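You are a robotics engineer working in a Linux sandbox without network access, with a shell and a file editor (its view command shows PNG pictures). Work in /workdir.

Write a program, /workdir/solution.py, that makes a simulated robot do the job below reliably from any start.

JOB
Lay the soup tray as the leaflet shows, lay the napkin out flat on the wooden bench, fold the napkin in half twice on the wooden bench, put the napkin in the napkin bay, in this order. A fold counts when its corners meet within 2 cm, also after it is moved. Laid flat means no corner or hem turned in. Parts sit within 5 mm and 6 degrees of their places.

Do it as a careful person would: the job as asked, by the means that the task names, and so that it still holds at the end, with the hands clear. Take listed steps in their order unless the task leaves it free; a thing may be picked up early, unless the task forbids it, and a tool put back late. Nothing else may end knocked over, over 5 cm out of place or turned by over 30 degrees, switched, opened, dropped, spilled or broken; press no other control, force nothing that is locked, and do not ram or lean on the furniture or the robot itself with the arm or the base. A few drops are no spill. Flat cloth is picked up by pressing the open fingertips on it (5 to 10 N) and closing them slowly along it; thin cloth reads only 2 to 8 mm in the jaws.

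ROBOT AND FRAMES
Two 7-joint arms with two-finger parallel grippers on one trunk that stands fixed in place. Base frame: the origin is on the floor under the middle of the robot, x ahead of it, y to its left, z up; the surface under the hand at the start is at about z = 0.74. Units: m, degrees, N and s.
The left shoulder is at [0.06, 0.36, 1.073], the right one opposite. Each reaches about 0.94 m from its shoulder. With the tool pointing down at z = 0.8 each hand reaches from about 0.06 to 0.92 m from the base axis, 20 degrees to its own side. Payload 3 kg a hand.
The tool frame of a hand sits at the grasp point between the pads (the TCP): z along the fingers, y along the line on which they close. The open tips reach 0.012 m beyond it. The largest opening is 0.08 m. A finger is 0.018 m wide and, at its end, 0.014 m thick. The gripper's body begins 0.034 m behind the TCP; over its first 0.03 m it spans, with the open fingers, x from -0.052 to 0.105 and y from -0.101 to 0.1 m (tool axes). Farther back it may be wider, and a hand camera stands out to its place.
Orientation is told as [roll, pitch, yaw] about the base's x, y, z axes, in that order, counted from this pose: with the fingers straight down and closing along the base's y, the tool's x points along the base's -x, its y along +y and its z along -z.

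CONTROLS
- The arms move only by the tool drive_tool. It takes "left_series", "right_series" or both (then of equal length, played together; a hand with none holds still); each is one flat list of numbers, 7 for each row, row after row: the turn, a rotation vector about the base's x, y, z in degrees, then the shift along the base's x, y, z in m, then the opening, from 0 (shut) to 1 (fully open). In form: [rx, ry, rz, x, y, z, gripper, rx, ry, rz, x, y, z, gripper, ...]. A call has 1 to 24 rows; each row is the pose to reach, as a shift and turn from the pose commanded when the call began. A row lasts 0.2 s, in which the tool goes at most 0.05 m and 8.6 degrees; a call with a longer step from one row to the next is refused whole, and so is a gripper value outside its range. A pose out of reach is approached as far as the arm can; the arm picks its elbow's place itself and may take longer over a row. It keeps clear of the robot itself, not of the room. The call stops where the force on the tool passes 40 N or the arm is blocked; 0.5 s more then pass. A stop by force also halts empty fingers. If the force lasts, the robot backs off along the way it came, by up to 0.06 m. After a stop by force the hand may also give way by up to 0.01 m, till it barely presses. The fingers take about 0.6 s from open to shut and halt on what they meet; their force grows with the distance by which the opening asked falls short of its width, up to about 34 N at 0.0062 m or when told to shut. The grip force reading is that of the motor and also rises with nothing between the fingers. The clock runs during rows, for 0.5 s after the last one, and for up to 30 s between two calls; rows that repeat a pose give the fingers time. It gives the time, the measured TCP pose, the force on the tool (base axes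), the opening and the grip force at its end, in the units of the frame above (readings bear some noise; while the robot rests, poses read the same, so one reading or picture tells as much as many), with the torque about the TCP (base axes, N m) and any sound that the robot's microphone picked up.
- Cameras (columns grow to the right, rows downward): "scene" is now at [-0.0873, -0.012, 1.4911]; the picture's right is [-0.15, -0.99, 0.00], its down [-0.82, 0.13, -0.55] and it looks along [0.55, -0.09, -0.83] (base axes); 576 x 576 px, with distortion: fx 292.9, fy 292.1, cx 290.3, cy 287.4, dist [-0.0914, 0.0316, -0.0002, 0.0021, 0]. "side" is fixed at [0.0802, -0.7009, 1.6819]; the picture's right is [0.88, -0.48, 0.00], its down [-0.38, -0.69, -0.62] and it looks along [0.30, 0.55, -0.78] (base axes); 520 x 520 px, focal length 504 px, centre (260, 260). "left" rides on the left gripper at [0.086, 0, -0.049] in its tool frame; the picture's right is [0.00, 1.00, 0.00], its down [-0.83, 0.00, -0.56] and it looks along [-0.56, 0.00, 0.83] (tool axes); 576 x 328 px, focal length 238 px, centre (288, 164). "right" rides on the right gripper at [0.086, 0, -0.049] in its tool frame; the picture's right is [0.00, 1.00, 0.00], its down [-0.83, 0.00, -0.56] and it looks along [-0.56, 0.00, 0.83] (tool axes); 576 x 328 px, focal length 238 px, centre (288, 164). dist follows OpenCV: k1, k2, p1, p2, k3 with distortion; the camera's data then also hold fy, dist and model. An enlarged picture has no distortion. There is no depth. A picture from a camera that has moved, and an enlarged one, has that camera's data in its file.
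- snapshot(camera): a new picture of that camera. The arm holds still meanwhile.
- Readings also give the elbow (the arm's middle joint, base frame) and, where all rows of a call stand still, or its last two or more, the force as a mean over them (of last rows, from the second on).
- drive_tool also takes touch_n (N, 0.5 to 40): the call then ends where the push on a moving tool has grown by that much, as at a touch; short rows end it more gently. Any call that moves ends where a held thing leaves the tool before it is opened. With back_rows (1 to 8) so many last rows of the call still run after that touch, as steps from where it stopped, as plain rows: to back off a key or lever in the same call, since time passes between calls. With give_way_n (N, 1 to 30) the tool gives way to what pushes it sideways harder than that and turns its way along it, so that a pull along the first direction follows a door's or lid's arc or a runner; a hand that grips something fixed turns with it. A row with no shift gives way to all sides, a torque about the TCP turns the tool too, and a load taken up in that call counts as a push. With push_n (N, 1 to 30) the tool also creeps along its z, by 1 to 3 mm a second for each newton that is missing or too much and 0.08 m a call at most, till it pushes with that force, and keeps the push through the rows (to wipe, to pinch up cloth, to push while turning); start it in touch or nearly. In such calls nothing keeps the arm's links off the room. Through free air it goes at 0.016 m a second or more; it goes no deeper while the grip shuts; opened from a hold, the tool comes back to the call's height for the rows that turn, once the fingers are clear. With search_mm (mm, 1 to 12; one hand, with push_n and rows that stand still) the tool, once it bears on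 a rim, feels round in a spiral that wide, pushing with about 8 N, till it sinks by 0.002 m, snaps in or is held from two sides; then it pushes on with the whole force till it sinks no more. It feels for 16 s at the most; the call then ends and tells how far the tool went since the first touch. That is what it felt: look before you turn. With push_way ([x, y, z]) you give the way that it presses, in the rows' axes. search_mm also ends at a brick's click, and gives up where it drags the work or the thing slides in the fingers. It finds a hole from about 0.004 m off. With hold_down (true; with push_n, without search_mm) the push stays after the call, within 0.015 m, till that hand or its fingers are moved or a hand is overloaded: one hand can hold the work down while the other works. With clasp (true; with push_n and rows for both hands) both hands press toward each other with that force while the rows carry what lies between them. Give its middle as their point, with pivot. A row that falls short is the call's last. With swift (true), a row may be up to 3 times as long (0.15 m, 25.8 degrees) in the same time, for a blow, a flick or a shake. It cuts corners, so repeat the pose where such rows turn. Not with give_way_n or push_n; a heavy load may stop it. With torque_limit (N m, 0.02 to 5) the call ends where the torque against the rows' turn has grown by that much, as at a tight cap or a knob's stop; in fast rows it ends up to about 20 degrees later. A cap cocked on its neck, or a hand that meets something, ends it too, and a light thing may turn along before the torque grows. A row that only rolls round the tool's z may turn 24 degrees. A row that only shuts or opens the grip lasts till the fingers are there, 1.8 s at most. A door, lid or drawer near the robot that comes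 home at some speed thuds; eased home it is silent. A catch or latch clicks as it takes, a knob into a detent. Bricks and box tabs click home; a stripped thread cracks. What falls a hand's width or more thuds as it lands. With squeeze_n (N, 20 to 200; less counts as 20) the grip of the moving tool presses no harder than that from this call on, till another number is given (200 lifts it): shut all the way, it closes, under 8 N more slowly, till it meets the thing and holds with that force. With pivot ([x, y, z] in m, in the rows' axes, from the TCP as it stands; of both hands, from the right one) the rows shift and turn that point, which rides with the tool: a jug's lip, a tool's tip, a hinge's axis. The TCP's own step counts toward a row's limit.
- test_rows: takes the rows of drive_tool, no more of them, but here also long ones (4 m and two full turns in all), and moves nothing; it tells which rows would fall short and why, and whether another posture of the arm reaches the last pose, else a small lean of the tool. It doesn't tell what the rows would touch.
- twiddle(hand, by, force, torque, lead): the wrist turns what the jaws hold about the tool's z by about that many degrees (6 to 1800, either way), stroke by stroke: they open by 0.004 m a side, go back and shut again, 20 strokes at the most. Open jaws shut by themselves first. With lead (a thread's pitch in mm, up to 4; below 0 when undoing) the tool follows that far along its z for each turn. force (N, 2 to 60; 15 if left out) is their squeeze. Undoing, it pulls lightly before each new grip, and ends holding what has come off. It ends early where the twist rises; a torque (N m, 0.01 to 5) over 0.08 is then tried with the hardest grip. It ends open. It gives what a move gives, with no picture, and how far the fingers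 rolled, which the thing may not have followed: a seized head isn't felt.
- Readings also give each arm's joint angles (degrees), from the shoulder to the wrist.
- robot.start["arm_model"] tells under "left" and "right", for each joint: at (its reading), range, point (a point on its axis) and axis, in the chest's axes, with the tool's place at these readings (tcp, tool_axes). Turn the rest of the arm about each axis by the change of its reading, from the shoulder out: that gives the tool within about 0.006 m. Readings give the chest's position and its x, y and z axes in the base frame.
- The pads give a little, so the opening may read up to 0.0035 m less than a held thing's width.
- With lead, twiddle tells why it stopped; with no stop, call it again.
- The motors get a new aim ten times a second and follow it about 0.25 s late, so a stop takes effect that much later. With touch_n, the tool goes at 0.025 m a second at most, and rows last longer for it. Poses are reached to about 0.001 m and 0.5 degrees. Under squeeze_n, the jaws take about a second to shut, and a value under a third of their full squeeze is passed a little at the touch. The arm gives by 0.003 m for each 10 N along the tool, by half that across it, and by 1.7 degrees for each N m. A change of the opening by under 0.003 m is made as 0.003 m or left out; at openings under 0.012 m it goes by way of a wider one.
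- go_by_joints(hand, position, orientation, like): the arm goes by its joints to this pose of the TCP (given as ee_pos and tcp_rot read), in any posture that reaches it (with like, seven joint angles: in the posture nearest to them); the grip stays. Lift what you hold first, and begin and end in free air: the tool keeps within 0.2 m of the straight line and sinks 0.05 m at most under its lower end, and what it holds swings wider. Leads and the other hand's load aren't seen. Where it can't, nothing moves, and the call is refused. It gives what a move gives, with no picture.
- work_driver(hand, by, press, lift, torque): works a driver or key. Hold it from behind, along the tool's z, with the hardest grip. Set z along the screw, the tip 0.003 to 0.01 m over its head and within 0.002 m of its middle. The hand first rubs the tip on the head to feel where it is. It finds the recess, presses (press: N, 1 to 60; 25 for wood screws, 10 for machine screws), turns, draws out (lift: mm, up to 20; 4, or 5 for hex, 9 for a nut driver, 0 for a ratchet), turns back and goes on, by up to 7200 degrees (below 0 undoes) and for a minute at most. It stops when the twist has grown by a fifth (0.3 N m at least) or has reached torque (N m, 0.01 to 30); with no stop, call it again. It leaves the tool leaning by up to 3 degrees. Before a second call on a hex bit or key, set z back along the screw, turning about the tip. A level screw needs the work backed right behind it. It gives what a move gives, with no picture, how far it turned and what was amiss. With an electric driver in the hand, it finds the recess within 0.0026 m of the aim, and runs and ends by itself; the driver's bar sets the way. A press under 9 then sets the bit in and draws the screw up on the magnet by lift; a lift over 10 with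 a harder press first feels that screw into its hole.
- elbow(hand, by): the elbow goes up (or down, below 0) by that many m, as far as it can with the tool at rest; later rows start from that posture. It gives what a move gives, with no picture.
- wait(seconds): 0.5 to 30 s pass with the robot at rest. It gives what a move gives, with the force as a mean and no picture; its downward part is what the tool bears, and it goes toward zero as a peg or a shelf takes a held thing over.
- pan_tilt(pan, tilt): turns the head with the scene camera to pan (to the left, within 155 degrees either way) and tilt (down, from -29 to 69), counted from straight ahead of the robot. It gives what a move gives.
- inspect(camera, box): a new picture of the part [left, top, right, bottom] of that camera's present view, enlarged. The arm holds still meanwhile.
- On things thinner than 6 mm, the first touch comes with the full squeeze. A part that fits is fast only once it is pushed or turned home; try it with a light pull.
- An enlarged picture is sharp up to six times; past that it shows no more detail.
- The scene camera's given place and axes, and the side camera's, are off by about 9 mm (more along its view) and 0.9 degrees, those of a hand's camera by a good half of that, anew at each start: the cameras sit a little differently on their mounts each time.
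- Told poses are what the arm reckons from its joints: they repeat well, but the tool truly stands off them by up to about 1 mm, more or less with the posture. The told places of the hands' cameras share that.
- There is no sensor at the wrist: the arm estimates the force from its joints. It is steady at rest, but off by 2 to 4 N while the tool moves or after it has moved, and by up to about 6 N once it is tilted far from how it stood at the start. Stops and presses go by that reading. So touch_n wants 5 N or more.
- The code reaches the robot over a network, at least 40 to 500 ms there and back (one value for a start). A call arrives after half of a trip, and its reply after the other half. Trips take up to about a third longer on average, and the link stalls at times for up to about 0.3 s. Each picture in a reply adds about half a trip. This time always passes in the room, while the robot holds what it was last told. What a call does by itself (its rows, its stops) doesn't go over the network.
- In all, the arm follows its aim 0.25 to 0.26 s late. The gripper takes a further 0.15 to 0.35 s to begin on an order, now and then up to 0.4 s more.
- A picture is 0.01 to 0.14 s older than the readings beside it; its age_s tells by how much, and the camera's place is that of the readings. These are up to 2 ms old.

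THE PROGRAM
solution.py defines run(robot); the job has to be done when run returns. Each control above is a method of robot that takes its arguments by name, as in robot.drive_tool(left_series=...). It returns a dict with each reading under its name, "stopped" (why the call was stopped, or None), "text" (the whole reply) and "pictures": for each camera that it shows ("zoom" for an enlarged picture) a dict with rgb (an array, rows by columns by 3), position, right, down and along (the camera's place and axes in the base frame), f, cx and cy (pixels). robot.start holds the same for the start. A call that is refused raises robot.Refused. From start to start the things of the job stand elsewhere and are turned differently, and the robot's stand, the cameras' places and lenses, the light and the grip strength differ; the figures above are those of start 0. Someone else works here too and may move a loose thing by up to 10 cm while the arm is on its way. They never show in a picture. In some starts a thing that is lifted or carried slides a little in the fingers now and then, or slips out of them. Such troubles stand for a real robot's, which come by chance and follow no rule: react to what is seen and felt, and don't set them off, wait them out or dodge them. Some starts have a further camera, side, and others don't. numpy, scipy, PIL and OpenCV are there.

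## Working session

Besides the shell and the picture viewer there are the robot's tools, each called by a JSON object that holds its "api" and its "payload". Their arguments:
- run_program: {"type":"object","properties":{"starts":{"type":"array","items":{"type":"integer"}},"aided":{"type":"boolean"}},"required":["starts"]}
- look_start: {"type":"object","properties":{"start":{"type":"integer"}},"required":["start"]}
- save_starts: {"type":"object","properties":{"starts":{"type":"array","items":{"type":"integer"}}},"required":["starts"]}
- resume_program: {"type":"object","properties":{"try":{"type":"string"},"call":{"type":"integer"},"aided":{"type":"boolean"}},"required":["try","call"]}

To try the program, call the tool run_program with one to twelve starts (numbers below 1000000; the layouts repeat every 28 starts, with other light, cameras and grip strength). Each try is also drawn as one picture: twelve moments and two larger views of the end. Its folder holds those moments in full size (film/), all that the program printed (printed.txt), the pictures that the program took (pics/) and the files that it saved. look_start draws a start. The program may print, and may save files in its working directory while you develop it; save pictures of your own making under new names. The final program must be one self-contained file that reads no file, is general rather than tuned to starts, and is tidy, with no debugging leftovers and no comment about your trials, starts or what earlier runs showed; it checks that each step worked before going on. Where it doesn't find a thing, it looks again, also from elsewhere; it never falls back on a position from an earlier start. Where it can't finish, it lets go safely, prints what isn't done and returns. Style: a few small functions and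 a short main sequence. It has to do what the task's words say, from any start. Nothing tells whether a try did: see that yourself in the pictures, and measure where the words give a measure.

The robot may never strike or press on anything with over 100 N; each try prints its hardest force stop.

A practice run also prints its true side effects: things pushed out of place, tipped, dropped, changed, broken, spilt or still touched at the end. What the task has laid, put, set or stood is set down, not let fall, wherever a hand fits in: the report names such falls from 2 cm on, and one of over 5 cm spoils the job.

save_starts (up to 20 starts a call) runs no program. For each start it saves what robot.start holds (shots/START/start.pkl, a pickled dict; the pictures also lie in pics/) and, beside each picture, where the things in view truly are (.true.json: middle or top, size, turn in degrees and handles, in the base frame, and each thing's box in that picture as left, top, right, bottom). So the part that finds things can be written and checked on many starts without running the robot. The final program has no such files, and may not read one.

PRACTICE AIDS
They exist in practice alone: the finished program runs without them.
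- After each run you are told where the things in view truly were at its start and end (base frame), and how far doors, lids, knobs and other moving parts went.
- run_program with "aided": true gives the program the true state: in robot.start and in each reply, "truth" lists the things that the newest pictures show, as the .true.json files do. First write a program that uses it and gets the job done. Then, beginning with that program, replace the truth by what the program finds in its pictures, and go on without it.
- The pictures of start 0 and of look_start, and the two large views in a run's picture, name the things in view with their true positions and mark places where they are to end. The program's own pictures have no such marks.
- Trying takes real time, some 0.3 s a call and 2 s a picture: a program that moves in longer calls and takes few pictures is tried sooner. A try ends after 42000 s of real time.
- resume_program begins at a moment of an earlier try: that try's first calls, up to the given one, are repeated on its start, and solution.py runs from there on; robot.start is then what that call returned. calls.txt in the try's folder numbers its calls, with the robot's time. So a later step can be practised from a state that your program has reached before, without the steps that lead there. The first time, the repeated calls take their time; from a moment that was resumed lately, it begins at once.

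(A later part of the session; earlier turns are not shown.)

```bash
cd /workdir && cat part/50_bench.py part/90_main.py dev/cloth_run.py dev/hooks.py
```

```text
# ---------------------------------------------------------------- the bench and what stands on it

CELL, CORNER, CELLS = 0.002, np.array([-0.1, -1.0]), (650, 950)
MARGINS = (0.004, 0.007, 0.011, 0.018)
COUNTS = {"lid": 1, "bowl": 1, "tumbler": 1, "stand": 1, "coaster": 1, "shaker": 1, "dish": 3}
WARE, REST = (0.48, -0.47), {"left": np.array([0.42, 0.56, 1.02]), "right": np.array([0.42, -0.56, 1.02])}


def cells(points):
    index = np.clip(np.rint((np.asarray(points)[..., :2] - CORNER) / CELL).astype(int), 0, np.subtract(CELLS, 1))
    return index[..., 0], index[..., 1]


def disc(radius):
    reach = int(radius / CELL + 0.5)
    return np.uint8(np.hypot(*np.mgrid[-reach:reach + 1, -reach:reach + 1]) <= radius / CELL + 0.3)


def tray_points(tray):
    tops = [box((x0, y0, height), (x1, y1, height), 0.003) for x0, y0, x1, y1, height in WALLS]
    points = np.vstack([*tops, box((-0.16, -0.145, 0), (0.16, 0.145, 0), 0.005), TRAY_EDGES[:, [0, 1, 4]]])
    return np.c_[on_tray(tray, points), FLOOR + points[:, 2]]


def leaflet_body(leaflet):
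    """The leaflet's sloping face and the prop behind it."""
    across, up, _ = box((-0.21, 0, 0), (0.21, 0.4, 0), 0.005).T
    points = leaflet_points(leaflet[None], across, up)[0]
    return np.c_[points[:, :2], np.minimum(points[:, 2], BENCH + 0.267)]


def moved_with(piece, before, after):
    """The piece after the tray under it has gone from one pose to the other."""
    return piece.within(at(before, 0), turn(UP, before[2])).moved(at(after, 0), turn(UP, after[2]))


class Relief:
    """The height of what stands on the bench, cell by cell, grown sideways by each of the margins."""

    def __init__(self, ground_heights, points):
        heights = ground_heights.copy()
        np.maximum.at(heights, cells(points), points[:, 2])
        self.grown = np.array([cv2.dilate(heights, disc(margin)) for margin in MARGINS])

    def rise(self, points):
        """For each margin, how far the points would have to rise to be clear."""
        return (self.grown[(slice(None), *cells(points))] - points[:, 2]).max(1)

    def crowding(self, points):
        return np.dot(self.rise(points) > -0.001, (20, 3, 1, 0.3))


class Bench:
    """Where everything was last seen, and the moves that keep clear of it. held is the piece in the right tool's frame."""

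    def __init__(self, arms):
        self.arms, self.tray, self.leaflet, self.held, self.front, self.left = arms, None, None, None, None, None
        self.pieces, self.vacated = [], []
        self.heights = np.full(CELLS, BENCH, np.float32)
        for shoulder in SHOULDER.values():
            cv2.circle(self.heights, tuple(int(k) for k in cells(shoulder)[::-1]), int(0.11 / CELL), 1.15, -1)

    def relief(self, without=None):
        points = [np.zeros((0, 3))] + [piece.skin() for piece in self.pieces if piece is not without]
        points += [] if self.tray is None else [tray_points(self.tray)]
        points += [] if self.leaflet is None else [leaflet_body(self.leaflet)]
        return Relief(self.heights, np.vstack(points))

    def room(self, xy):
        """Whether a piece can stand here, as far as the leaflet and the clutter go."""
        ahead, across = in_tray(self.leaflet, xy)
        return self.heights[cells(xy)] < BENCH + 0.02 and not (-0.005 < ahead < 0.25 and abs(across) < 0.21)

    def is_on_tray(self, xy):
        return np.all(abs(in_tray(self.tray, xy)) < [0.16, 0.145])

    def levels(self, xy):
        """The heights of what a piece may stand on here."""
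        return (FLOOR,) if self.is_on_tray(xy) else (BENCH, BENCH + 0.01)

    def route(self, hand, position, rotation):
        """Poses that lead up, across at the lowest safe height, and down to this pose."""
        relief, start = self.relief(), self.arms.pose(hand)
        solid = np.vstack([hand_points(self.arms.width(hand))] + ([self.held.skin()] if self.held and hand == "right" else []))
        yaws = [yaw_and_lean(hand, *pose)[0] for pose in (start, (position, rotation))]
        count = int(max(np.linalg.norm(position - start[0]) / 0.04, abs(yaws[1] - yaws[0]) / 6.5)) + 2
        straight = between(hand, start, (position, rotation), np.linspace(0, 1, count))
        level, way = BENCH, straight
        for _ in range(2):
            rises = [(p[2], relief.rise(solid @ r.T + p)[-1] + 0.015) for p, r in way]
            level = max([level] + [z + rise for z, rise in rises if rise > 0])
            way = [eased(hand, at(p, max(p[2], level)), r) for p, r in straight]
        return way[int(start[0][2] > level):] + [(position, rotation)] * int(position[2] < level)

    def travel(self, hand, position, rotation, opening=None):
        """Move over everything on the bench to this pose, or as near to it as the arm comes with ease."""
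        for _ in range(2):
            way = self.route(hand, position, rotation)
            stopped = self.arms.go(*({hand: (*pose, opening if k else None)} for k, pose in enumerate(way, len(way) == 1)))
            if not stopped or "left the tool" in stopped:
                return
            here, turned = self.arms.pose(hand)
            self.arms.go({hand: eased(hand, at(here, max(here[2], BENCH + 0.22)), turned)})
            self.arms.repose(hand, *eased(hand, at(position, max(position[2], BENCH + 0.24)), rotation))
        raise Unfinished(f"the {hand} arm cannot get to {np.round(position, 2)}")

    def rest(self, hand):
        self.travel(hand, REST[hand], tool(0), FULLY_OPEN)

    def look(self, hand):
        return self.arms.look(hand).without([self.held.moved(*self.arms.pose("right"))] if self.held else [])

    def view(self, hand, xy, span, yaw, slant, z=BENCH):
        self.travel(hand, *viewpoint(at(xy, z), span, yaw, slant), None if self.held else FULLY_OPEN)
        return self.look(hand)

    def set_tray(self, tray):
        """Take this for the tray's pose; what stands on it has gone along."""
        self.pieces = [moved_with(p, self.tray, tray) if self.is_on_tray(p.middle) else p for p in self.pieces]
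        self.tray = tray

    def find_tray(self, hand):
        """Find the tray, and by it this camera's true place on its mount and the colour of the bench's wood."""
        arms, side = self.arms, 1 if hand == "right" else -1
        for xy in ((0.45, -0.05), (0.45, -0.25), (0.45, 0.1), (0.38, -0.1)):
            overview = self.view(hand, xy, 0.48, 0, 0)
            tray, _, quality = fit_tray(search_tray(overview), [overview])
            note("tray searched", tray, quality)  # DEV
            if quality > 0.3:
                self.set_tray(tray)
                yaw = heading(at(tray, 0) - SHOULDER[hand])
                views = [overview] + [self.view(hand, tray, span, yaw + side * a, slant) for span, a, slant in ((0.34, 60, 15), (0.26, -90, 20))]
                views = [view.without(self.pieces) for view in views]
                tray, mount, quality = fit_tray(tray, views, arms.mount[hand], (0.014, 0.01, 0.006, 0.003, 0.002))
                note_tray("tray", tray, quality, mount)  # DEV
                if quality > 0.5:
                    self.set_tray(tray)
                    arms.mount[hand], arms.wood[hand] = mount, arms.wood[hand] + wood_tint(overview, tray)
                    return
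        raise Unfinished("the tray was not found")

    def find_edges(self):
        """Where the bench's wood ends in front and on the left."""
        corner, step = np.array([0.1, self.tray[1] + 0.2]), np.repeat([-1.0, 1.0], 15)
        view = self.view("left", corner + (0.34, 0.2), 0.45, 0, 0)
        wood = ground(view, np.float32((np.linalg.norm(view.tint, axis=2) < 0.12) & (view.light > -1)), BENCH, corner, (250, 320), CELL)
        self.front = corner[0] + CELL * (np.correlate(wood[:, :120].mean(1), step).argmax() + 15)
        self.left = corner[1] + CELL * (np.correlate(wood[120:].mean(0), step).argmin() + 15)
        note("edges", self.front, self.left)  # DEV

    def follow_tray(self, view):
        """Bring the tray's pose up to date by this view, or seek the tray anew if it has been moved."""
        tray, _, quality = fit_tray(self.tray, [view.without(self.pieces)], reaches=(0.005, 0.002, 0.001), slack=(0.002, 0.002, 0.3))
        note_tray("local", tray, quality)  # DEV
        if quality > 0.45:
            self.set_tray(tray)
        else:
            self.find_tray("right")

    def find_leaflet(self):
        self.leaflet = search_leaflet([self.view("right", (0.72, y), 0.5, yaw, 42) for y, yaw in ((-0.02, 0), (-0.2, 0))])
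        note_leaflet(self.leaflet)  # DEV

    def note_clutter(self, views):
        """Enter the tableware's board and the cloth that lies about, both more yellow than the bench."""
        for yellow, z, top in ((0.14, 0.01, 0.01), (0.44, 0.03, 0.06)):
            seen = [ground(view, view.free, BENCH + z, CORNER, CELLS, CELL) for view in views]
            shown = [ground(view, view.free & (view.tint[..., 1] > yellow), BENCH + z, CORNER, CELLS, CELL) for view in views]
            patch = cv2.morphologyEx(np.uint8(sum(shown) > 0.6 * sum(seen)), cv2.MORPH_OPEN, disc(0.012))
            self.heights = np.maximum(self.heights, BENCH + top * patch.astype(np.float32))

    def missing(self):
        return {kind: count - have for kind, count in COUNTS.items() if (have := sum(p.kind == kind for p in self.pieces)) < count}

    def find_pieces(self, near):
        """Look round this place, then over the rest of the bench, till every piece is found."""
        places = [(near, 0.42, 0), (near, 0.32, 35), (WARE, 0.42, 20), (self.tray, 0.42, 0), ((0.6, -0.55), 0.42, 0),
                  ((0.4, -0.65), 0.42, 0), ((0.45, 0.1), 0.42, 35)]
        for xy, span, yaw in places:
            if not self.missing():
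                return
            views = [self.view("right", xy, span, yaw + a, slant) for a, slant in ((90, 25), (0, 0), (-70, 25))]
            self.note_clutter(views)
            for kind, count in self.missing().items():
                self.pieces += search_pieces(kind, count, views, self, xy, 1.6 * span)
        if self.missing():
            raise Unfinished("not found: " + ", ".join(self.missing()))

    def beside(self, piece):
        """The pieces but this one and those that it stands on or under."""
        return [other for other in self.pieces if distance(other.middle, piece.middle) > 0.02]

    def seen_again(self, piece, view):
        """The piece as this view shows it, or None if it is no longer about there."""
        view = view.without(self.beside(piece))
        fit = fit_piece(piece, [view], SLIDING, (0.005, 0.003, 0.002))
        fit.colour = coloured_share(fit, [view])
        note_piece("again", fit, piece)  # DEV
        return fit if convincing(fit) and np.linalg.norm(fit.middle - piece.middle) < 0.012 else None

    def refresh(self, piece, view):
        """The piece as this view shows it; if it is gone, it is sought and None returned."""
        seen = self.seen_again(piece, view)
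        if seen:
            self.pieces[self.pieces.index(piece)] = seen
        else:
            self.seek([piece])
        return seen

    def check_pieces(self, view, pieces):
        """Seek again those of these pieces that this view should show where they were, and does not."""
        self.seek([piece for piece in pieces
                   if view.without(self.beside(piece)).sees(piece.skin()).mean() > 0.7 and not self.seen_again(piece, view)])

    def measure(self, piece):
        """Fit the piece anew from three sides, or else seek it."""
        yaw = heading(piece.middle - SHOULDER["right"]) + 30
        views = [self.view("right", piece.middle, 0.24, yaw + a, 25, piece.middle[2]).without(self.beside(piece)) for a in (80, 0, -80)]
        fit = best_fit(piece.kind, piece.middle, [piece.lowest()], views)
        note_piece("measured", fit, piece)  # DEV
        if convincing(fit):
            self.pieces[self.pieces.index(piece)] = fit
        else:
            self.seek([piece])

    def seek(self, gone):
        self.pieces = [piece for piece in self.pieces if piece not in gone]
        if gone:
            self.find_pieces(gone[0].middle)


# ---------------------------------------------------------------- the job

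def run(robot):
    bench = Bench(Arms(robot))
    try:
        bench.rest("left")
        bench.find_tray()
        bench.find_leaflet()
        bench.find_pieces(WARE)
        lay_tray(bench)
    except Unfinished as trouble:
        print("Not done:", trouble)
    bench.rest("right")
def setup(robot):
    _D['watch']=True
    bench=Bench(Arms(robot))
    bench.rest("right"); bench.find_tray("left"); bench.find_edges(); bench.rest("left")
    bench.find_tray("right"); bench.find_leaflet(); bench.travel("right",*STANDBY)
    for step in LAYING: bench.pieces.append(place_of(bench,step))
    _pickle.dump(dict(tray=bench.tray,leaflet=bench.leaflet,front=bench.front,left=bench.left,mount=bench.arms.mount,wood=bench.arms.wood),open('bench.pkl','wb'))
    return bench
def run(robot):
    bench=setup(robot)
    square,strip=plan_square(bench),plan_strip(bench); note('plans',square,strip)
    try:
        sheet=spread(bench,square,(0.78,bench.left-0.2))
        sheet=fold_once(bench,sheet,strip)
        sheet=sheet and fold_again(bench,sheet,strip[1])
        sheet=sheet and put_in_bay(bench,sheet,strip[1])
    except Unfinished as trouble: note('UNFINISHED',trouble)


# ---- dev hooks
import time as _time, pickle as _pickle, os as _os
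np.set_printoptions(suppress=True, precision=4, linewidth=200)
_KIND={'straw bowl stand':'stand','clay soup bowl':'bowl','soup bowl lid':'lid','sauce dish':'dish','cork coaster':'coaster','red clay tumbler':'tumbler','salt shaker':'shaker'}
_D={'log':None,'truth':[],'n':0,'t0':_time.time(),'sim':0,'calls':0}
def _fmt(x):
    if isinstance(x,(float,np.floating)): return '%.4g'%x
    if isinstance(x,(tuple,list)): return '('+' '.join(_fmt(y) for y in x)+')'
    if isinstance(x,np.ndarray): return '['+' '.join(_fmt(y) for y in np.round(x.astype(float),4).ravel())+']'
    return str(x)
def note(*a):
    line=' '.join(_fmt(x) for x in a)
    if _os.environ.get('OFFLINE'):
        if _os.environ['OFFLINE']=='1': print(line)
        return
    if _D['log'] is None: _D['log']=open('log.txt','a')
    _D['log'].write(line+'\n'); _D['log'].flush()
def note_move(arms,path,origin,options):
    s=arms.state; _D['sim']=s['time_s']
    note('  go t=%.1f r=%d'%(s['time_s'],_time.time()-_D['t0']),s['stopped'] or '',options or '',*[(h[0],np.array(s[h+'_ee_pos']),np.array(s[h+'_tcp_rot']),'err',round(1000*np.linalg.norm(s[h+'_ee_pos']-origin[h][0]),1),np.array(s[h+'_contact_force']),s[h+'_gripper_width'],s[h+'_grip_force']) for h in path])
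def note_view(arms,hand,reply,view):
    _D['n']+=1; _D['truth']=reply.get('truth') or []
    note('  view',_D['n'],hand,np.array(arms.state[hand+'_joint angles']))
    pic=dict(view.picture); pic['rgb']=cv2.imencode('.png',pic['rgb'])[1]
    pic.update(tcp=arms.pose(hand),width=arms.width(hand),mount=arms.mount[hand],wood=arms.wood[hand],truth=_D['truth'],hand=hand)
    _pickle.dump(pic,open('view%03d.pkl'%_D['n'],'wb'))
def _true(piece):
    T=[t for t in _D['truth'] if _KIND.get(t['name'])==piece.kind]
    if not T: return ''
    t=min(T,key=lambda t:distance(t['centre'],piece.middle))
    return 'true err %s tilt %s'%(_fmt(((piece.middle-t['centre'])*1000).round(1)),t['tilt'])
def note_piece(tag,piece,before=None):
    note(' ',tag,piece.kind,piece.middle,'tilt %.1f m %.2f c %.2f'%(piece.tilt(),piece.match,getattr(piece,'colour',-1)),'' if before is None else ('moved',((piece.middle-before.middle)*1000).round(1)),_true(piece))
def note_tray(tag,tray,quality,mount=None):
    T=[t for t in _D['truth'] if t['name']=='soup tray']
    note(' ',tag,tray,'q %.2f'%quality,'' if mount is None else np.r_[np.degrees(mount[:3]),mount[3:]*1000].round(2),T and (T[0]['centre'],T[0]['yaw']))
def note_leaflet(L):
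    T=[t for t in _D['truth'] if 'leaflet' in t['name']]
    note('  leaflet',L,T and L-np.r_[T[0]['centre'][:2]-.0965*towards(T[0]['yaw']+90),T[0]['yaw']+90])
def note_held(arms,held,seen):
    s=seen.within(*arms.pose('right')); T=[t for t in _D['truth'] if _KIND.get(t['name'])==held.kind]
    p,R=arms.pose('right')
    tr=T and ((min((np.array(t['centre']) for t in T),key=lambda c:distance(c,seen.middle))-p)@R-held.middle)*1000
    note('  held',held.kind,'seen-model',((s.middle-held.middle)*1000).round(1),'turn %.1f m %.2f'%(angle(s.axis,held.axis),seen.match),'true-model',tr if len(T)==0 else tr.round(1))
def _nap():
    T=[t for t in _D['truth'] if t['name']=='napkin']
    if not T: return 'napkin unseen'
    K=np.array(T[0]['own_corners']); _D['K']=K
    d=[int(round(1000*np.linalg.norm(K[i]-K[j]))) for i,j in ((0,1),(1,2),(2,3),(3,0),(0,2),(1,3))]
    return 'NAP open %.2f top %.3f d %s K %s'%(T[0]['lies_open'],T[0]['top_z'],d,(K*1000).round().astype(int).tolist())
def note_sheet(sheet):
    note(' sheet v%d share %.3f whole %d'%(_D['n'],sheet.share,sheet.whole),sheet.middle,_nap())
def note_cloth(arms,tag):
    if not _D.get('watch'): return note(' ',tag,[arms.width(h) for h in HANDS])
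    r=arms.robot.snapshot(camera='scene'); _D['truth']=r.get('truth') or []
    note(' ',tag,[arms.width(h) for h in HANDS],_nap())
```

```bash
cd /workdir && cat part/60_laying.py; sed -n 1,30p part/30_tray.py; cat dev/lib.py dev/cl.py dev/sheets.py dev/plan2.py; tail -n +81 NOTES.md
```

```text
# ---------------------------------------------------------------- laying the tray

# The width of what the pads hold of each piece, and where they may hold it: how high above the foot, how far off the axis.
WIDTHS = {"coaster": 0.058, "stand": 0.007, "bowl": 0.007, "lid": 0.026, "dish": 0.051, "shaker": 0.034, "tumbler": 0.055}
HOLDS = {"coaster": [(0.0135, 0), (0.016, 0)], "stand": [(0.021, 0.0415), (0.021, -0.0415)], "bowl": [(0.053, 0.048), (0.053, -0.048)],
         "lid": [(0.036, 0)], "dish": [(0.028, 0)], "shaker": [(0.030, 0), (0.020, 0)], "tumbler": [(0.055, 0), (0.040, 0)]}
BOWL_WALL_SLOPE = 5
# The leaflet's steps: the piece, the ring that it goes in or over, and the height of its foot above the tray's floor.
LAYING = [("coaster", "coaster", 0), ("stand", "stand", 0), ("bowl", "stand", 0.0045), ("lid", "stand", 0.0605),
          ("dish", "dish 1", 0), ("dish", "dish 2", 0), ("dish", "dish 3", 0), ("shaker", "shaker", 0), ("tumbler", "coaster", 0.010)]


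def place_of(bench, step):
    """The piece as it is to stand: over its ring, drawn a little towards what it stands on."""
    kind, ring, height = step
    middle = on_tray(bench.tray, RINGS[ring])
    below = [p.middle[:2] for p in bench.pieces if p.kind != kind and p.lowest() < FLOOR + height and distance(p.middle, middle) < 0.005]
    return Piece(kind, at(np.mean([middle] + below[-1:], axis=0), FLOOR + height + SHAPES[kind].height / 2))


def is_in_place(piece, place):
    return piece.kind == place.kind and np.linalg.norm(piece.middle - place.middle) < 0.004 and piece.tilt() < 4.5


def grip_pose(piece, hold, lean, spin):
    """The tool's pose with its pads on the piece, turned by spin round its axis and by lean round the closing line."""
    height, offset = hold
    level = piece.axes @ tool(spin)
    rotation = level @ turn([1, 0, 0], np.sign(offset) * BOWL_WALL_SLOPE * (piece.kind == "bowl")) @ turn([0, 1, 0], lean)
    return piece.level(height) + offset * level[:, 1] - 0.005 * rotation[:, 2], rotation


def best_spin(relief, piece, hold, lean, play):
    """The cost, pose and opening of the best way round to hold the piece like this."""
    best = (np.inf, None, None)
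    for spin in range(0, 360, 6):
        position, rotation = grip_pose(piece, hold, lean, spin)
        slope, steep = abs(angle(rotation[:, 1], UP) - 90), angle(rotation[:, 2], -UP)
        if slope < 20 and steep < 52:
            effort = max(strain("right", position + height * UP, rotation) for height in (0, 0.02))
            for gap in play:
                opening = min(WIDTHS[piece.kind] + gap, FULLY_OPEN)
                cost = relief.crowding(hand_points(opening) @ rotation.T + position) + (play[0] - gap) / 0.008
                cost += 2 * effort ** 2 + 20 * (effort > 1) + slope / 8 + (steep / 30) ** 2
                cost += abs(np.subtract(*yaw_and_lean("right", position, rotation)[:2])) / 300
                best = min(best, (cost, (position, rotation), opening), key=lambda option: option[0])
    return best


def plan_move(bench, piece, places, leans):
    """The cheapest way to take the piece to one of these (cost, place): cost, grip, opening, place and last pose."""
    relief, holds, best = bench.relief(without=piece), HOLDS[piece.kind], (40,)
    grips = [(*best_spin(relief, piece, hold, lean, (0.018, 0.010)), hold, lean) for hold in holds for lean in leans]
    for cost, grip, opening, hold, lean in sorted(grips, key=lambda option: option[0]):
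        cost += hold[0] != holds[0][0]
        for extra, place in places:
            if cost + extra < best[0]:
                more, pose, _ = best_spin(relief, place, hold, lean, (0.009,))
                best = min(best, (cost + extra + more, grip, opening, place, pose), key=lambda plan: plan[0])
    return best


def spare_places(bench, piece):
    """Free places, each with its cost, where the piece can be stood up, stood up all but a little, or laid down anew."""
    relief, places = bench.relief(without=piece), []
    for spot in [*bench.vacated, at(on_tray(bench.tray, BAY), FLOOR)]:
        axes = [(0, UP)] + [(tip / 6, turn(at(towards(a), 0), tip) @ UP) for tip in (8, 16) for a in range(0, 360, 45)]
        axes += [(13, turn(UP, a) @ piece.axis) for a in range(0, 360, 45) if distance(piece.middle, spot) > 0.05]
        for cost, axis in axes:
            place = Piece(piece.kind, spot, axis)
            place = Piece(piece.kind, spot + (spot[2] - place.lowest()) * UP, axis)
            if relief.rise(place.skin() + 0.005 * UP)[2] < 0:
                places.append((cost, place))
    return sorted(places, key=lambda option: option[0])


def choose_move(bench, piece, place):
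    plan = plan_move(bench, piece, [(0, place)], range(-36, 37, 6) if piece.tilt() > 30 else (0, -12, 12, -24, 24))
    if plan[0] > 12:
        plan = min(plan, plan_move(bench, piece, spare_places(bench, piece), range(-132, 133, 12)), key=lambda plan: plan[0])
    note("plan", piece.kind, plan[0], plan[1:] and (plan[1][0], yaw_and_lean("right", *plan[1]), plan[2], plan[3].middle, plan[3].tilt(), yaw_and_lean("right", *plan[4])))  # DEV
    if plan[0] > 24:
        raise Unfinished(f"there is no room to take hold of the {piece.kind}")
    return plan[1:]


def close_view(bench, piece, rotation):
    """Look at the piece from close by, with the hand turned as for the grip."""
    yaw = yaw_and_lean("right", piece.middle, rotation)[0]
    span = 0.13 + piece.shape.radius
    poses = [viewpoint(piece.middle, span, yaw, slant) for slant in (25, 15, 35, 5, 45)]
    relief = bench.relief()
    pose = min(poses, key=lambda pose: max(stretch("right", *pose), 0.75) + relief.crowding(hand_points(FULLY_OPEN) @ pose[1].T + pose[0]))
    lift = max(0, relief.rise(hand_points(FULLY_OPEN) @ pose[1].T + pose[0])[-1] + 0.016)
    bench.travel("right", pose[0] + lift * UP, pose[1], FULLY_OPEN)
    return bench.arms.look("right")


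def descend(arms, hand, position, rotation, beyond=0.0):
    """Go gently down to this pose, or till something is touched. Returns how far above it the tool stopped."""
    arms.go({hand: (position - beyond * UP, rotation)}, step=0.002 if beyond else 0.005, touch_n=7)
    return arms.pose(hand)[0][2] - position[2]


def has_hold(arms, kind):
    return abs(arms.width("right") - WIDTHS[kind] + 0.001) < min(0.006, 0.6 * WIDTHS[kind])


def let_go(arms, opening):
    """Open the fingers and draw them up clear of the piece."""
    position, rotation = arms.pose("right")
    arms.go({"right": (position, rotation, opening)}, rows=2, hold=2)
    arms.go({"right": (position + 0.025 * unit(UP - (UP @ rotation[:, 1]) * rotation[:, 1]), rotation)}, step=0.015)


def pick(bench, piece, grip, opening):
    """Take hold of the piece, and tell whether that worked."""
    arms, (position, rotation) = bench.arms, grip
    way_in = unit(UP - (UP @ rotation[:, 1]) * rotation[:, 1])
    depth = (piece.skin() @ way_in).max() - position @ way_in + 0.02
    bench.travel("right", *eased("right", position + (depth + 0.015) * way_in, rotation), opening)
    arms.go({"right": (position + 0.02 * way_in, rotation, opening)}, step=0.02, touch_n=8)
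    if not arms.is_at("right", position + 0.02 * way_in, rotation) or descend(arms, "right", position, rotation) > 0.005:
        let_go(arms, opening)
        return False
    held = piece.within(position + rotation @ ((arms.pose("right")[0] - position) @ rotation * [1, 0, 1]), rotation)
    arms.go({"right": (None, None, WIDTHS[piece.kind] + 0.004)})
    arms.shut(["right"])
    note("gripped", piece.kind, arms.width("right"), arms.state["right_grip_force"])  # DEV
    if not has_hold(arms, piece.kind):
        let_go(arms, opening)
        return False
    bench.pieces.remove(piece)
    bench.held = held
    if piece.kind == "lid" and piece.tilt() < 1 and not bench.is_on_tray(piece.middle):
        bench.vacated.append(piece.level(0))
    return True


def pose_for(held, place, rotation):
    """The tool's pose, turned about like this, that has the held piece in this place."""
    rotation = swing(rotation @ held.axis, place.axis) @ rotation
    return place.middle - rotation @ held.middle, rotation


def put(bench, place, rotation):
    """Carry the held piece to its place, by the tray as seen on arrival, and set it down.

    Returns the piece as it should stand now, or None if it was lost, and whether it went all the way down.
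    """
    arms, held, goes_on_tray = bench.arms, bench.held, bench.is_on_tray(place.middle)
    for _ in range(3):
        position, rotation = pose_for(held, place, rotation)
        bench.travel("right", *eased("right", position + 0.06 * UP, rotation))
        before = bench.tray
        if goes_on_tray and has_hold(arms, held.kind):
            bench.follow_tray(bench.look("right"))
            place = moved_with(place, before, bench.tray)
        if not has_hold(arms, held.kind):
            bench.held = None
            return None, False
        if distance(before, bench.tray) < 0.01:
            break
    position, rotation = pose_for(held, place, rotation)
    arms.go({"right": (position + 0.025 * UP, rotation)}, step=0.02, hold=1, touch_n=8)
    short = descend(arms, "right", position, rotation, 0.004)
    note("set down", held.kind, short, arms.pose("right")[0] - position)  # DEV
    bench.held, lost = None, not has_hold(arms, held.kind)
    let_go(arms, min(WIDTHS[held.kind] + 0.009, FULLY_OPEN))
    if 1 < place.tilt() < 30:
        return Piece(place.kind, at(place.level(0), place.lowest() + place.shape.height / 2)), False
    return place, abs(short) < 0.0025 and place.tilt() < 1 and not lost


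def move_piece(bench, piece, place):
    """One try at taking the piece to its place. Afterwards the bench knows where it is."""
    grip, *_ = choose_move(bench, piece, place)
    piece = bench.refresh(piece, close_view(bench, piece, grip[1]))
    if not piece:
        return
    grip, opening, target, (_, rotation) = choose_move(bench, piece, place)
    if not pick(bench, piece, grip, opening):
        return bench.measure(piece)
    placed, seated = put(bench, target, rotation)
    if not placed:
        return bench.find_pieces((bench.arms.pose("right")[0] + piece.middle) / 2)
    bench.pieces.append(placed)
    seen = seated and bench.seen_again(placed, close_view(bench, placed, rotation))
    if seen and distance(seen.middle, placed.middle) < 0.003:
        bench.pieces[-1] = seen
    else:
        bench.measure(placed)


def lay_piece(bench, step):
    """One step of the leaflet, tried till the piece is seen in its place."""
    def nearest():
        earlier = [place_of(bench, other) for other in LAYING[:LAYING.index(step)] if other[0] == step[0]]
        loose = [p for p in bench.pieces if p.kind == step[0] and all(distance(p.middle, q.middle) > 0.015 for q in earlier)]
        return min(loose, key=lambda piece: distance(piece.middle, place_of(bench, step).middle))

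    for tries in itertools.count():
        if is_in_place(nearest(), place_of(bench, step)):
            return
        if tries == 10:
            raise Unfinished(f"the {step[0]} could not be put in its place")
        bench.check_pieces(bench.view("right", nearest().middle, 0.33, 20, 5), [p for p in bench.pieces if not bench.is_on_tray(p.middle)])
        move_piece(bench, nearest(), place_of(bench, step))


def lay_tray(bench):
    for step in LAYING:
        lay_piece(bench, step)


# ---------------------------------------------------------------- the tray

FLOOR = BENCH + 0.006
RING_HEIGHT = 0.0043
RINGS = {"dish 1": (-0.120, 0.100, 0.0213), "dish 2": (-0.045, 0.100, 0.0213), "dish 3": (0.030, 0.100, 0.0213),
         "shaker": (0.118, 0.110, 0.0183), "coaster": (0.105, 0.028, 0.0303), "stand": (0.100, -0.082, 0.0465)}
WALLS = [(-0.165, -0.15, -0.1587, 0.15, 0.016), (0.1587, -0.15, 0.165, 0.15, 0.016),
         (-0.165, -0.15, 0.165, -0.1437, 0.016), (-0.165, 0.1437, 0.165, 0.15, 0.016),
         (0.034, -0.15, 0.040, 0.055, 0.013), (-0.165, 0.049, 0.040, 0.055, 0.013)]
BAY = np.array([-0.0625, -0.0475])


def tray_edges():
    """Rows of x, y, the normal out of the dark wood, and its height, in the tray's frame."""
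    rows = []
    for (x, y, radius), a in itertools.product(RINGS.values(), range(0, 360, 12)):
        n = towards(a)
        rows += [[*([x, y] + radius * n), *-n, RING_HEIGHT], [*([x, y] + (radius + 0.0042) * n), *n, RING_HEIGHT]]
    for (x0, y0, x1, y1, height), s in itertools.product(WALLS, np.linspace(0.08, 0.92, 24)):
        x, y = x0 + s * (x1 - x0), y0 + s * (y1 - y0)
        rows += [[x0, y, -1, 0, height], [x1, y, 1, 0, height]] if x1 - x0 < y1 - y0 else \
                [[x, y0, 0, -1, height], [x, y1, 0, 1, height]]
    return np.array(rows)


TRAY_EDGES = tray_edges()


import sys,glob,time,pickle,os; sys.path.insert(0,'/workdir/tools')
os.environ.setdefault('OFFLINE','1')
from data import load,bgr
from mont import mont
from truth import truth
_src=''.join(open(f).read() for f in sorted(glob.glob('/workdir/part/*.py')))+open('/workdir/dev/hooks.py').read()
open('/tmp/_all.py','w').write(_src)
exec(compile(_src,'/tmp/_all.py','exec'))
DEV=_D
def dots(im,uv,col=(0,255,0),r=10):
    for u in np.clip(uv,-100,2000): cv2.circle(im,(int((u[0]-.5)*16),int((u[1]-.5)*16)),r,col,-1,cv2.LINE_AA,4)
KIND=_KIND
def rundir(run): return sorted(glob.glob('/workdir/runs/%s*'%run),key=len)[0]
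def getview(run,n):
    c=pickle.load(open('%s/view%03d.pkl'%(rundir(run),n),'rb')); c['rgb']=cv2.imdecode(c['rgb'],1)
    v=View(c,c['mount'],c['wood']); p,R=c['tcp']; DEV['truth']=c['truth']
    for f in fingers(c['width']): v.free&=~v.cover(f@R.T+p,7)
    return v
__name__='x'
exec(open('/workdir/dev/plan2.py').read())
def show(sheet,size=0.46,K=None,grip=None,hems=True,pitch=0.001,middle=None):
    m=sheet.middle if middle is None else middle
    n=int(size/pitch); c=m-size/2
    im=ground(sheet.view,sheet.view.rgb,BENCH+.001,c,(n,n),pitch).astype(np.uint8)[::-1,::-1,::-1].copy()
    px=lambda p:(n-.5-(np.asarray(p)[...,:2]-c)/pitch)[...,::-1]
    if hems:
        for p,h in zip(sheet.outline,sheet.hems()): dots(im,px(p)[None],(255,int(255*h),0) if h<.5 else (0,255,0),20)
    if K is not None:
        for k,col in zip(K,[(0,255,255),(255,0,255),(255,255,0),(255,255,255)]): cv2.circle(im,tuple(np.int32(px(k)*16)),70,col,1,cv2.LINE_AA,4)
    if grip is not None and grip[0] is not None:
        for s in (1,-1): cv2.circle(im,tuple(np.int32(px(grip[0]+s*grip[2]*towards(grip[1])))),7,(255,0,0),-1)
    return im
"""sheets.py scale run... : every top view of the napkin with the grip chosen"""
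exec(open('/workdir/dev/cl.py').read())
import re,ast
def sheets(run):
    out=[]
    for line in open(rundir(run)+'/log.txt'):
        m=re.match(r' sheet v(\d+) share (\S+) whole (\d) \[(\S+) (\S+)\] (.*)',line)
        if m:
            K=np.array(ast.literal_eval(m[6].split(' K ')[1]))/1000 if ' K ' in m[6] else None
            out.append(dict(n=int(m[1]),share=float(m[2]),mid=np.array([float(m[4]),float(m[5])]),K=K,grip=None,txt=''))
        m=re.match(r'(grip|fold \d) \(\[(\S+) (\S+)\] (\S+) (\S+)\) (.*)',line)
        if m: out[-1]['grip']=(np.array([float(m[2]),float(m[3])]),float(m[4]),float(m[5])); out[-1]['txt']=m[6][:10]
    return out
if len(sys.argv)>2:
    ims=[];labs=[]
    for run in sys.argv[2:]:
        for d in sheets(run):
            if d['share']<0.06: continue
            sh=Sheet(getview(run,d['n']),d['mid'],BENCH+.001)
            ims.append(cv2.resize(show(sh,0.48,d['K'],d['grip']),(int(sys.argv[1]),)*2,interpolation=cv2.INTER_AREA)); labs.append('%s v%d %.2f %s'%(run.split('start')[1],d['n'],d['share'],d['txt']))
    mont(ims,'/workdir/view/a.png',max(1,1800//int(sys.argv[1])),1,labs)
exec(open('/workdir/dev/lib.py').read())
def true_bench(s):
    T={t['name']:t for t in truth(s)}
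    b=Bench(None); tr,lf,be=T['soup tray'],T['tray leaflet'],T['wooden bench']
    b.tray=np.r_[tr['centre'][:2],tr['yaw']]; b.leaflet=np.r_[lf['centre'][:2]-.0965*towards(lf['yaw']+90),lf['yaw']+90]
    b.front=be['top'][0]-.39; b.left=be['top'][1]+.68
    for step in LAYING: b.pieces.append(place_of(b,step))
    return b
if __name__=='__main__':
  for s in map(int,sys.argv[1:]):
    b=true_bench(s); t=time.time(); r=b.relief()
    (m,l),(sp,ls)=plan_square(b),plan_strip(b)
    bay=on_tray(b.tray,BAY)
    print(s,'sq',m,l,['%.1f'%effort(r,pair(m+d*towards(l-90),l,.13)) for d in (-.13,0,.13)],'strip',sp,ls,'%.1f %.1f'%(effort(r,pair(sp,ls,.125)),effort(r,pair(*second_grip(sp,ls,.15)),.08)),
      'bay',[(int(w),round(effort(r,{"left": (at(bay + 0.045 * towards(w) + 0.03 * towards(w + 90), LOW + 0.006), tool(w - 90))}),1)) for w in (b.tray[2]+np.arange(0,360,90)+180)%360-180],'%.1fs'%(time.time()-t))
```

```bash
cd /workdir && for s in 0 13; do echo == $s; grep -v '^  go\|^  view\|^repose' runs/044_start$s/log.txt | cut -c1-230 | tail -42; done
```

```text
== 0
  pinched (0.0064 0.0025) NAP open 0.31 top 0.780 d [163, 220, 205, 80, 217, 90] K [[603, 427, 757], [441, 408, 768], [548, 218, 741], [525, 422, 740]]
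  hang (0.0018 0.0025) NAP open 0.10 top 1.071 d [289, 200, 215, 184, 344, 280] K [[336, 535, 769], [310, 527, 1057], [246, 339, 1037], [258, 378, 826]]
  laid (0.0018 0.0026) NAP open 0.58 top 0.778 d [294, 194, 175, 198, 350, 235] K [[355, 547, 741], [620, 419, 748], [533, 246, 741], [395, 353, 741]]
 sheet v14 share 0.622 whole 1 [0.4844 0.3898] NAP open 0.62 top 0.777 d [297, 193, 203, 198, 374, 236] K [[355, 547, 741], [622, 417, 746], [560, 234, 744], [395, 353, 741]]
flat? 0.6215 [0] [1] 0.4993
grip ([0.466 0.388] 126.9 0.1745) 0 -90
  pinched (0.0023 0.0023) NAP open 0.58 top 0.774 d [293, 174, 210, 195, 372, 226] K [[350, 541, 752], [613, 413, 743], [574, 244, 760], [395, 352, 741]]
  hang (0.0023 0.0022) NAP open 0.16 top 1.055 d [304, 263, 261, 277, 378, 29] K [[372, 622, 1032], [294, 411, 827], [255, 263, 1041], [310, 427, 845]]
  laid (0.0023 0.0022) NAP open 0.45 top 0.782 d [296, 249, 252, 256, 377, 41] K [[639, 534, 759], [385, 383, 747], [521, 176, 768], [419, 405, 742]]
 sheet v15 share 0.451 whole 1 [0.5143 0.344] NAP open 0.46 top 0.765 d [307, 265, 267, 266, 386, 41] K [[653, 532, 742], [385, 383, 747], [535, 164, 742], [419, 405, 742]]
flat? 0.4507 [0] [1] 0.3816
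grip ([0.4831 0.265] 123.9 0.06773) 0.1669 -90
  pinched (0.0019 0.0018) NAP open 0.45 top 0.767 d [305, 265, 265, 265, 372, 41] K [[650, 528, 742], [383, 380, 746], [546, 171, 754], [417, 402, 742]]
  hang (0.0011 0.0018) NAP open 0.13 top 1.072 d [178, 294, 201, 225, 392, 219] K [[327, 556, 741], [202, 433, 774], [223, 343, 1053], [298, 504, 958]]
  laid (0.0011 0.0018) NAP open 0.75 top 0.783 d [203, 278, 292, 287, 389, 355] K [[327, 556, 742], [295, 356, 748], [545, 234, 753], [611, 518, 754]]
 sheet v16 share 0.799 whole 1 [0.4531 0.3943] NAP open 0.79 top 0.783 d [203, 286, 287, 288, 394, 354] K [[327, 556, 742], [295, 356, 748], [553, 233, 755], [612, 514, 754]]
flat? 0.7991 [0] [1] 0.8551
grip ([0.5693 0.3796] 79.36 0.1262) 0.2828 90
  pinched (0.002 0.002) NAP open 0.76 top 0.775 d [243, 259, 270, 284, 392, 353] K [[327, 557, 741], [309, 315, 741], [557, 240, 754], [606, 506, 753]]
  hang (0.002 0.002) NAP open 0.10 top 1.063 d [300, 273, 273, 282, 403, 394] K [[316, 587, 781], [250, 295, 790], [253, 306, 1063], [331, 568, 1062]]
  laid (0.002 0.002) NAP open 0.87 top 0.764 d [307, 266, 273, 284, 407, 391] K [[367, 575, 741], [291, 278, 742], [548, 211, 762], [631, 471, 757]]
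 sheet v17 share 0.949 whole 1 [0.4636 0.3866] NAP open 0.93 top 0.762 d [307, 284, 270, 285, 421, 388] K [[367, 575, 741], [291, 278, 742], [565, 204, 750], [630, 466, 761]]
flat? 0.9493 [0.2874 0.2951 0.3002 0.2888] [0.0031 0.0167 0.0032 0.0038] 0.8332
grip ([0.3471 0.4172] 76.46 0.1353) 0.3006 -90
  pinched (0.0018 0) NAP open 0.92 top 0.756 d [297, 287, 280, 263, 401, 396] K [[383, 564, 742], [292, 281, 742], [570, 209, 753], [633, 482, 755]]
 sheet v18 share 0.950 whole 1 [0.4623 0.3874] NAP open 0.93 top 0.755 d [301, 291, 280, 277, 415, 397] K [[372, 573, 741], [290, 283, 742], [571, 209, 752], [633, 482, 755]]
flat? 0.9497 [0.2945 0.2895 0.2954 0.2903] [0.0021 0.012 0.0095 0.0036] 0.9026
fold 1 ([0.4652 0.3885] 77.29 0.1235) 0
  pinched (0.0019 0.0019) NAP open 0.86 top 0.760 d [304, 263, 293, 254, 403, 386] K [[379, 571, 741], [304, 276, 742], [558, 210, 750], [621, 496, 756]]
  hang (0.002 0.0019) NAP open 0.09 top 0.915 d [302, 25, 287, 31, 310, 281] K [[587, 376, 772], [289, 326, 763], [286, 302, 767], [569, 351, 767]]
  laid (0.002 0.0019) NAP open 0.48 top 0.762 d [303, 11, 290, 25, 312, 281] K [[594, 340, 741], [295, 288, 742], [288, 279, 741], [574, 325, 741]]
 sheet v19 share 0.512 whole 1 [0.4533 0.2408] NAP open 0.50 top 0.755 d [303, 12, 290, 25, 312, 281] K [[594, 340, 741], [295, 288, 743], [288, 279, 741], [574, 325, 741]]
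fold 2 ([0.4543 0.2422] 101.7 0.07288) 0
  pinched (0.0029 0.0028) NAP open 0.40 top 0.776 d [237, 10, 229, 23, 246, 220] K [[560, 336, 741], [326, 296, 743], [318, 291, 741], [545, 319, 741]]
  hang (0.0028 0.0028) NAP open 0.06 top 0.918 d [32, 27, 29, 23, 22, 25] K [[366, 294, 766], [335, 296, 773], [350, 287, 753], [354, 282, 781]]
  laid (0.0028 0.003) NAP open 0.22 top 0.780 d [14, 17, 29, 21, 29, 26] K [[406, 312, 742], [392, 310, 744], [381, 298, 741], [409, 291, 745]]
 sheet v20 share 0.273 whole 1 [0.4747 0.2503] NAP open 0.27 top 0.766 d [15, 17, 29, 21, 30, 25] K [[406, 312, 742], [391, 309, 744], [381, 296, 741], [409, 291, 745]]
to bay 269.5 ((179.5 61.93) (269.5 0.3) (359.5 0.3) (449.5 24.3))
  scooped (0.0023 0.08) NAP open 0.25 top 0.771 d [16, 42, 27, 22, 26, 33] K [[405, 309, 742], [417, 320, 744], [384, 294, 741], [410, 288, 746]]
  hang (0.0024 0.08) NAP open 0.10 top 0.910 d [45, 34, 20, 31, 18, 18] K [[558, 22, 747], [576, 47, 780], [567, 38, 748], [564, 46, 766]]
  laid (0.0024 0.08) NAP open 0.19 top 0.789 d [35, 30, 20, 21, 27, 17] K [[549, 6, 759], [579, -11, 754], [571, 18, 749], [569, 1, 760]]
 sheet v21 share 0.229 whole 1 [0.5107 -0.0503] NAP open 0.21 top 0.784 d [36, 29, 20, 20, 29, 19] K [[548, 10, 757], [581, -5, 754], [572, 22, 747], [568, 7, 760]]
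== 13
  leaflet [0.676 -0.17 -4] [-0.0007 0.0003 0]
plans ([0.448 0.3946] 84) ([0.448 0.2546] 6)
 sheet v10 share 0.339 whole 1 [0.8362 0.3495] NAP open 0.33 top 0.789 d [80, 63, 177, 142, 87, 209] K [[795, 305, 741], [729, 351, 741], [773, 383, 772], [936, 320, 742]]
flat? 0.3395 [0] [1] 0.3994
grip None 0 0
  hang (0.003 0.0799) NAP open 0.12 top 1.158 d [188, 174, 116, 255, 331, 140] K [[297, 246, 1117], [257, 203, 938], [328, 251, 787], [384, 211, 880]]
  laid (0.003 0.0799) NAP open 0.40 top 0.773 d [178, 107, 136, 205, 276, 128] K [[532, 529, 743], [413, 397, 756], [388, 294, 741], [519, 325, 760]]
 sheet v11 share 0.415 whole 1 [0.4656 0.4209] NAP open 0.40 top 0.773 d [172, 106, 136, 197, 267, 130] K [[529, 521, 741], [411, 397, 754], [388, 294, 741], [519, 325, 760]]
flat? 0.4149 [0] [1] 0.5469
grip ([0.4635 0.4271] 39.54 0.1442) 0 -90
  pinched (0.0033 0.0022) NAP open 0.36 top 0.773 d [157, 97, 153, 168, 248, 126] K [[534, 491, 745], [412, 393, 753], [367, 308, 741], [518, 325, 761]]
  hang (0.0033 0.0022) NAP open 0.14 top 1.054 d [201, 274, 198, 206, 271, 96] K [[311, 507, 1025], [275, 465, 832], [271, 241, 990], [317, 383, 860]]
  laid (0.0033 0.0022) NAP open 0.45 top 0.781 d [194, 278, 189, 182, 274, 89] K [[587, 478, 755], [396, 446, 744], [539, 208, 755], [441, 369, 749]]
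 sheet v12 share 0.521 whole 1 [0.5122 0.37] NAP open 0.52 top 0.763 d [184, 292, 204, 185, 313, 88] K [[572, 500, 746], [396, 445, 744], [536, 189, 743], [441, 369, 749]]
flat? 0.5212 [0] [1] 0.639
grip ([0.4741 0.3416] 117.3 0.115) 0.2577 -90
  pinched (0.0015 0.0019) NAP open 0.49 top 0.764 d [164, 261, 177, 180, 293, 84] K [[565, 499, 744], [409, 448, 740], [515, 210, 755], [440, 370, 745]]
  hang (0.0015 0.0019) NAP open 0.16 top 1.062 d [244, 274, 271, 289, 396, 363] K [[314, 558, 803], [275, 532, 1042], [242, 260, 1054], [244, 278, 784]]
  laid (0.0015 0.0019) NAP open 0.83 top 0.759 d [231, 277, 246, 301, 393, 356] K [[359, 563, 741], [582, 501, 742], [559, 225, 753], [316, 265, 745]]
 sheet v13 share 0.856 whole 1 [0.4624 0.3891] NAP open 0.84 top 0.761 d [220, 290, 273, 301, 412, 353] K [[359, 563, 741], [572, 508, 742], [585, 219, 758], [316, 265, 745]]
flat? 0.8562 [0] [1] 0.7908
grip ([0.3562 0.4124] 81.95 0.1345) 0.2971 -90
  pinched (0.0015 0.0015) NAP open 0.83 top 0.757 d [200, 295, 231, 287, 383, 339] K [[362, 557, 752], [558, 519, 742], [552, 224, 756], [326, 272, 750]]
  hang (0.0015 0.0015) NAP open 0.13 top 1.061 d [281, 293, 281, 291, 420, 390] K [[625, 524, 1060], [657, 503, 782], [617, 213, 778], [598, 234, 1058]]
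  laid (0.0015 0.0015) NAP open 0.96 top 0.760 d [286, 300, 289, 292, 424, 401] K [[314, 554, 760], [597, 514, 751], [568, 215, 745], [283, 264, 749]]
 sheet v14 share 0.992 whole 1 [0.4386 0.3867] NAP open 0.97 top 0.751 d [295, 300, 295, 295, 431, 407] K [[305, 556, 744], [597, 514, 751], [568, 215, 745], [277, 262, 751]]
flat? 0.9915 [0.3003 0.2978 0.2996 0.2969] [0.0042 0.0034 0.0012 0.0093] 0.9645
fold 1 ([0.4378 0.3845] 83.99 0.126) 0
  pinched (0.0019 0.0019) NAP open 0.88 top 0.760 d [263, 304, 264, 298, 412, 388] K [[321, 556, 743], [581, 518, 751], [552, 215, 744], [292, 259, 750]]
  hang (0.0019 0.0019) NAP open 0.08 top 0.916 d [17, 298, 34, 294, 310, 283] K [[584, 433, 766], [573, 420, 769], [276, 402, 767], [290, 433, 770]]
  laid (0.0019 0.0019) NAP open 0.47 top 0.763 d [13, 299, 29, 300, 312, 287] K [[590, 416, 742], [578, 410, 741], [282, 366, 741], [293, 381, 763]]
 sheet v15 share 0.509 whole 1 [0.4417 0.3242] NAP open 0.50 top 0.762 d [13, 296, 23, 299, 308, 286] K [[590, 416, 742], [578, 410, 741], [284, 379, 741], [294, 380, 762]]
fold 2 ([0.4425 0.3243] 96.37 0.07204) 0
  pinched (0.0026 0.003) NAP open 0.41 top 0.774 d [6, 257, 26, 235, 259, 233] K [[554, 415, 741], [553, 409, 741], [299, 369, 741], [322, 381, 745]]
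  hang (0.0026 0.003) NAP open 0.07 top 0.916 d [16, 36, 45, 24, 49, 15] K [[364, 391, 765], [353, 379, 764], [344, 353, 741], [343, 384, 774]]
  laid (0.0026 0.003) NAP open 0.24 top 0.779 d [5, 53, 41, 20, 58, 17] K [[404, 394, 741], [402, 389, 741], [363, 353, 741], [389, 384, 750]]
 sheet v16 share 0.282 whole 1 [0.4646 0.3227] NAP open 0.28 top 0.759 d [5, 54, 42, 20, 59, 17] K [[405, 394, 741], [403, 389, 741], [363, 353, 741], [390, 384, 750]]
to bay 266.9 ((86.9 24.3) (176.9 39.95) (266.9 0.3) (356.9 24.3))
  scooped (0.0033 0.0799) NAP open 0.23 top 0.776 d [5, 49, 37, 27, 54, 22] K [[405, 391, 741], [404, 386, 741], [369, 351, 741], [399, 368, 753]]
  hang (0.0033 0.0799) NAP open 0.10 top 0.913 d [29, 38, 44, 29, 53, 29] K [[608, 38, 811], [588, 21, 799], [589, 30, 762], [583, 50, 801]]
  laid (0.0037 0.0799) NAP open 0.21 top 0.785 d [24, 33, 36, 10, 31, 17] K [[603, -56, 764], [580, -51, 762], [600, -30, 747], [594, -60, 766]]
 sheet v17 share 0.263 whole 1 [0.5151 -0.0821] NAP open 0.25 top 0.780 d [22, 33, 35, 8, 35, 17] K [[602, -58, 764], [582, -50, 760], [602, -27, 747], [596, -59, 759]]
```

```bash
cd /workdir && python dev/sheets.py 360 044_start0 044_start13
```

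```text
(no output)
```

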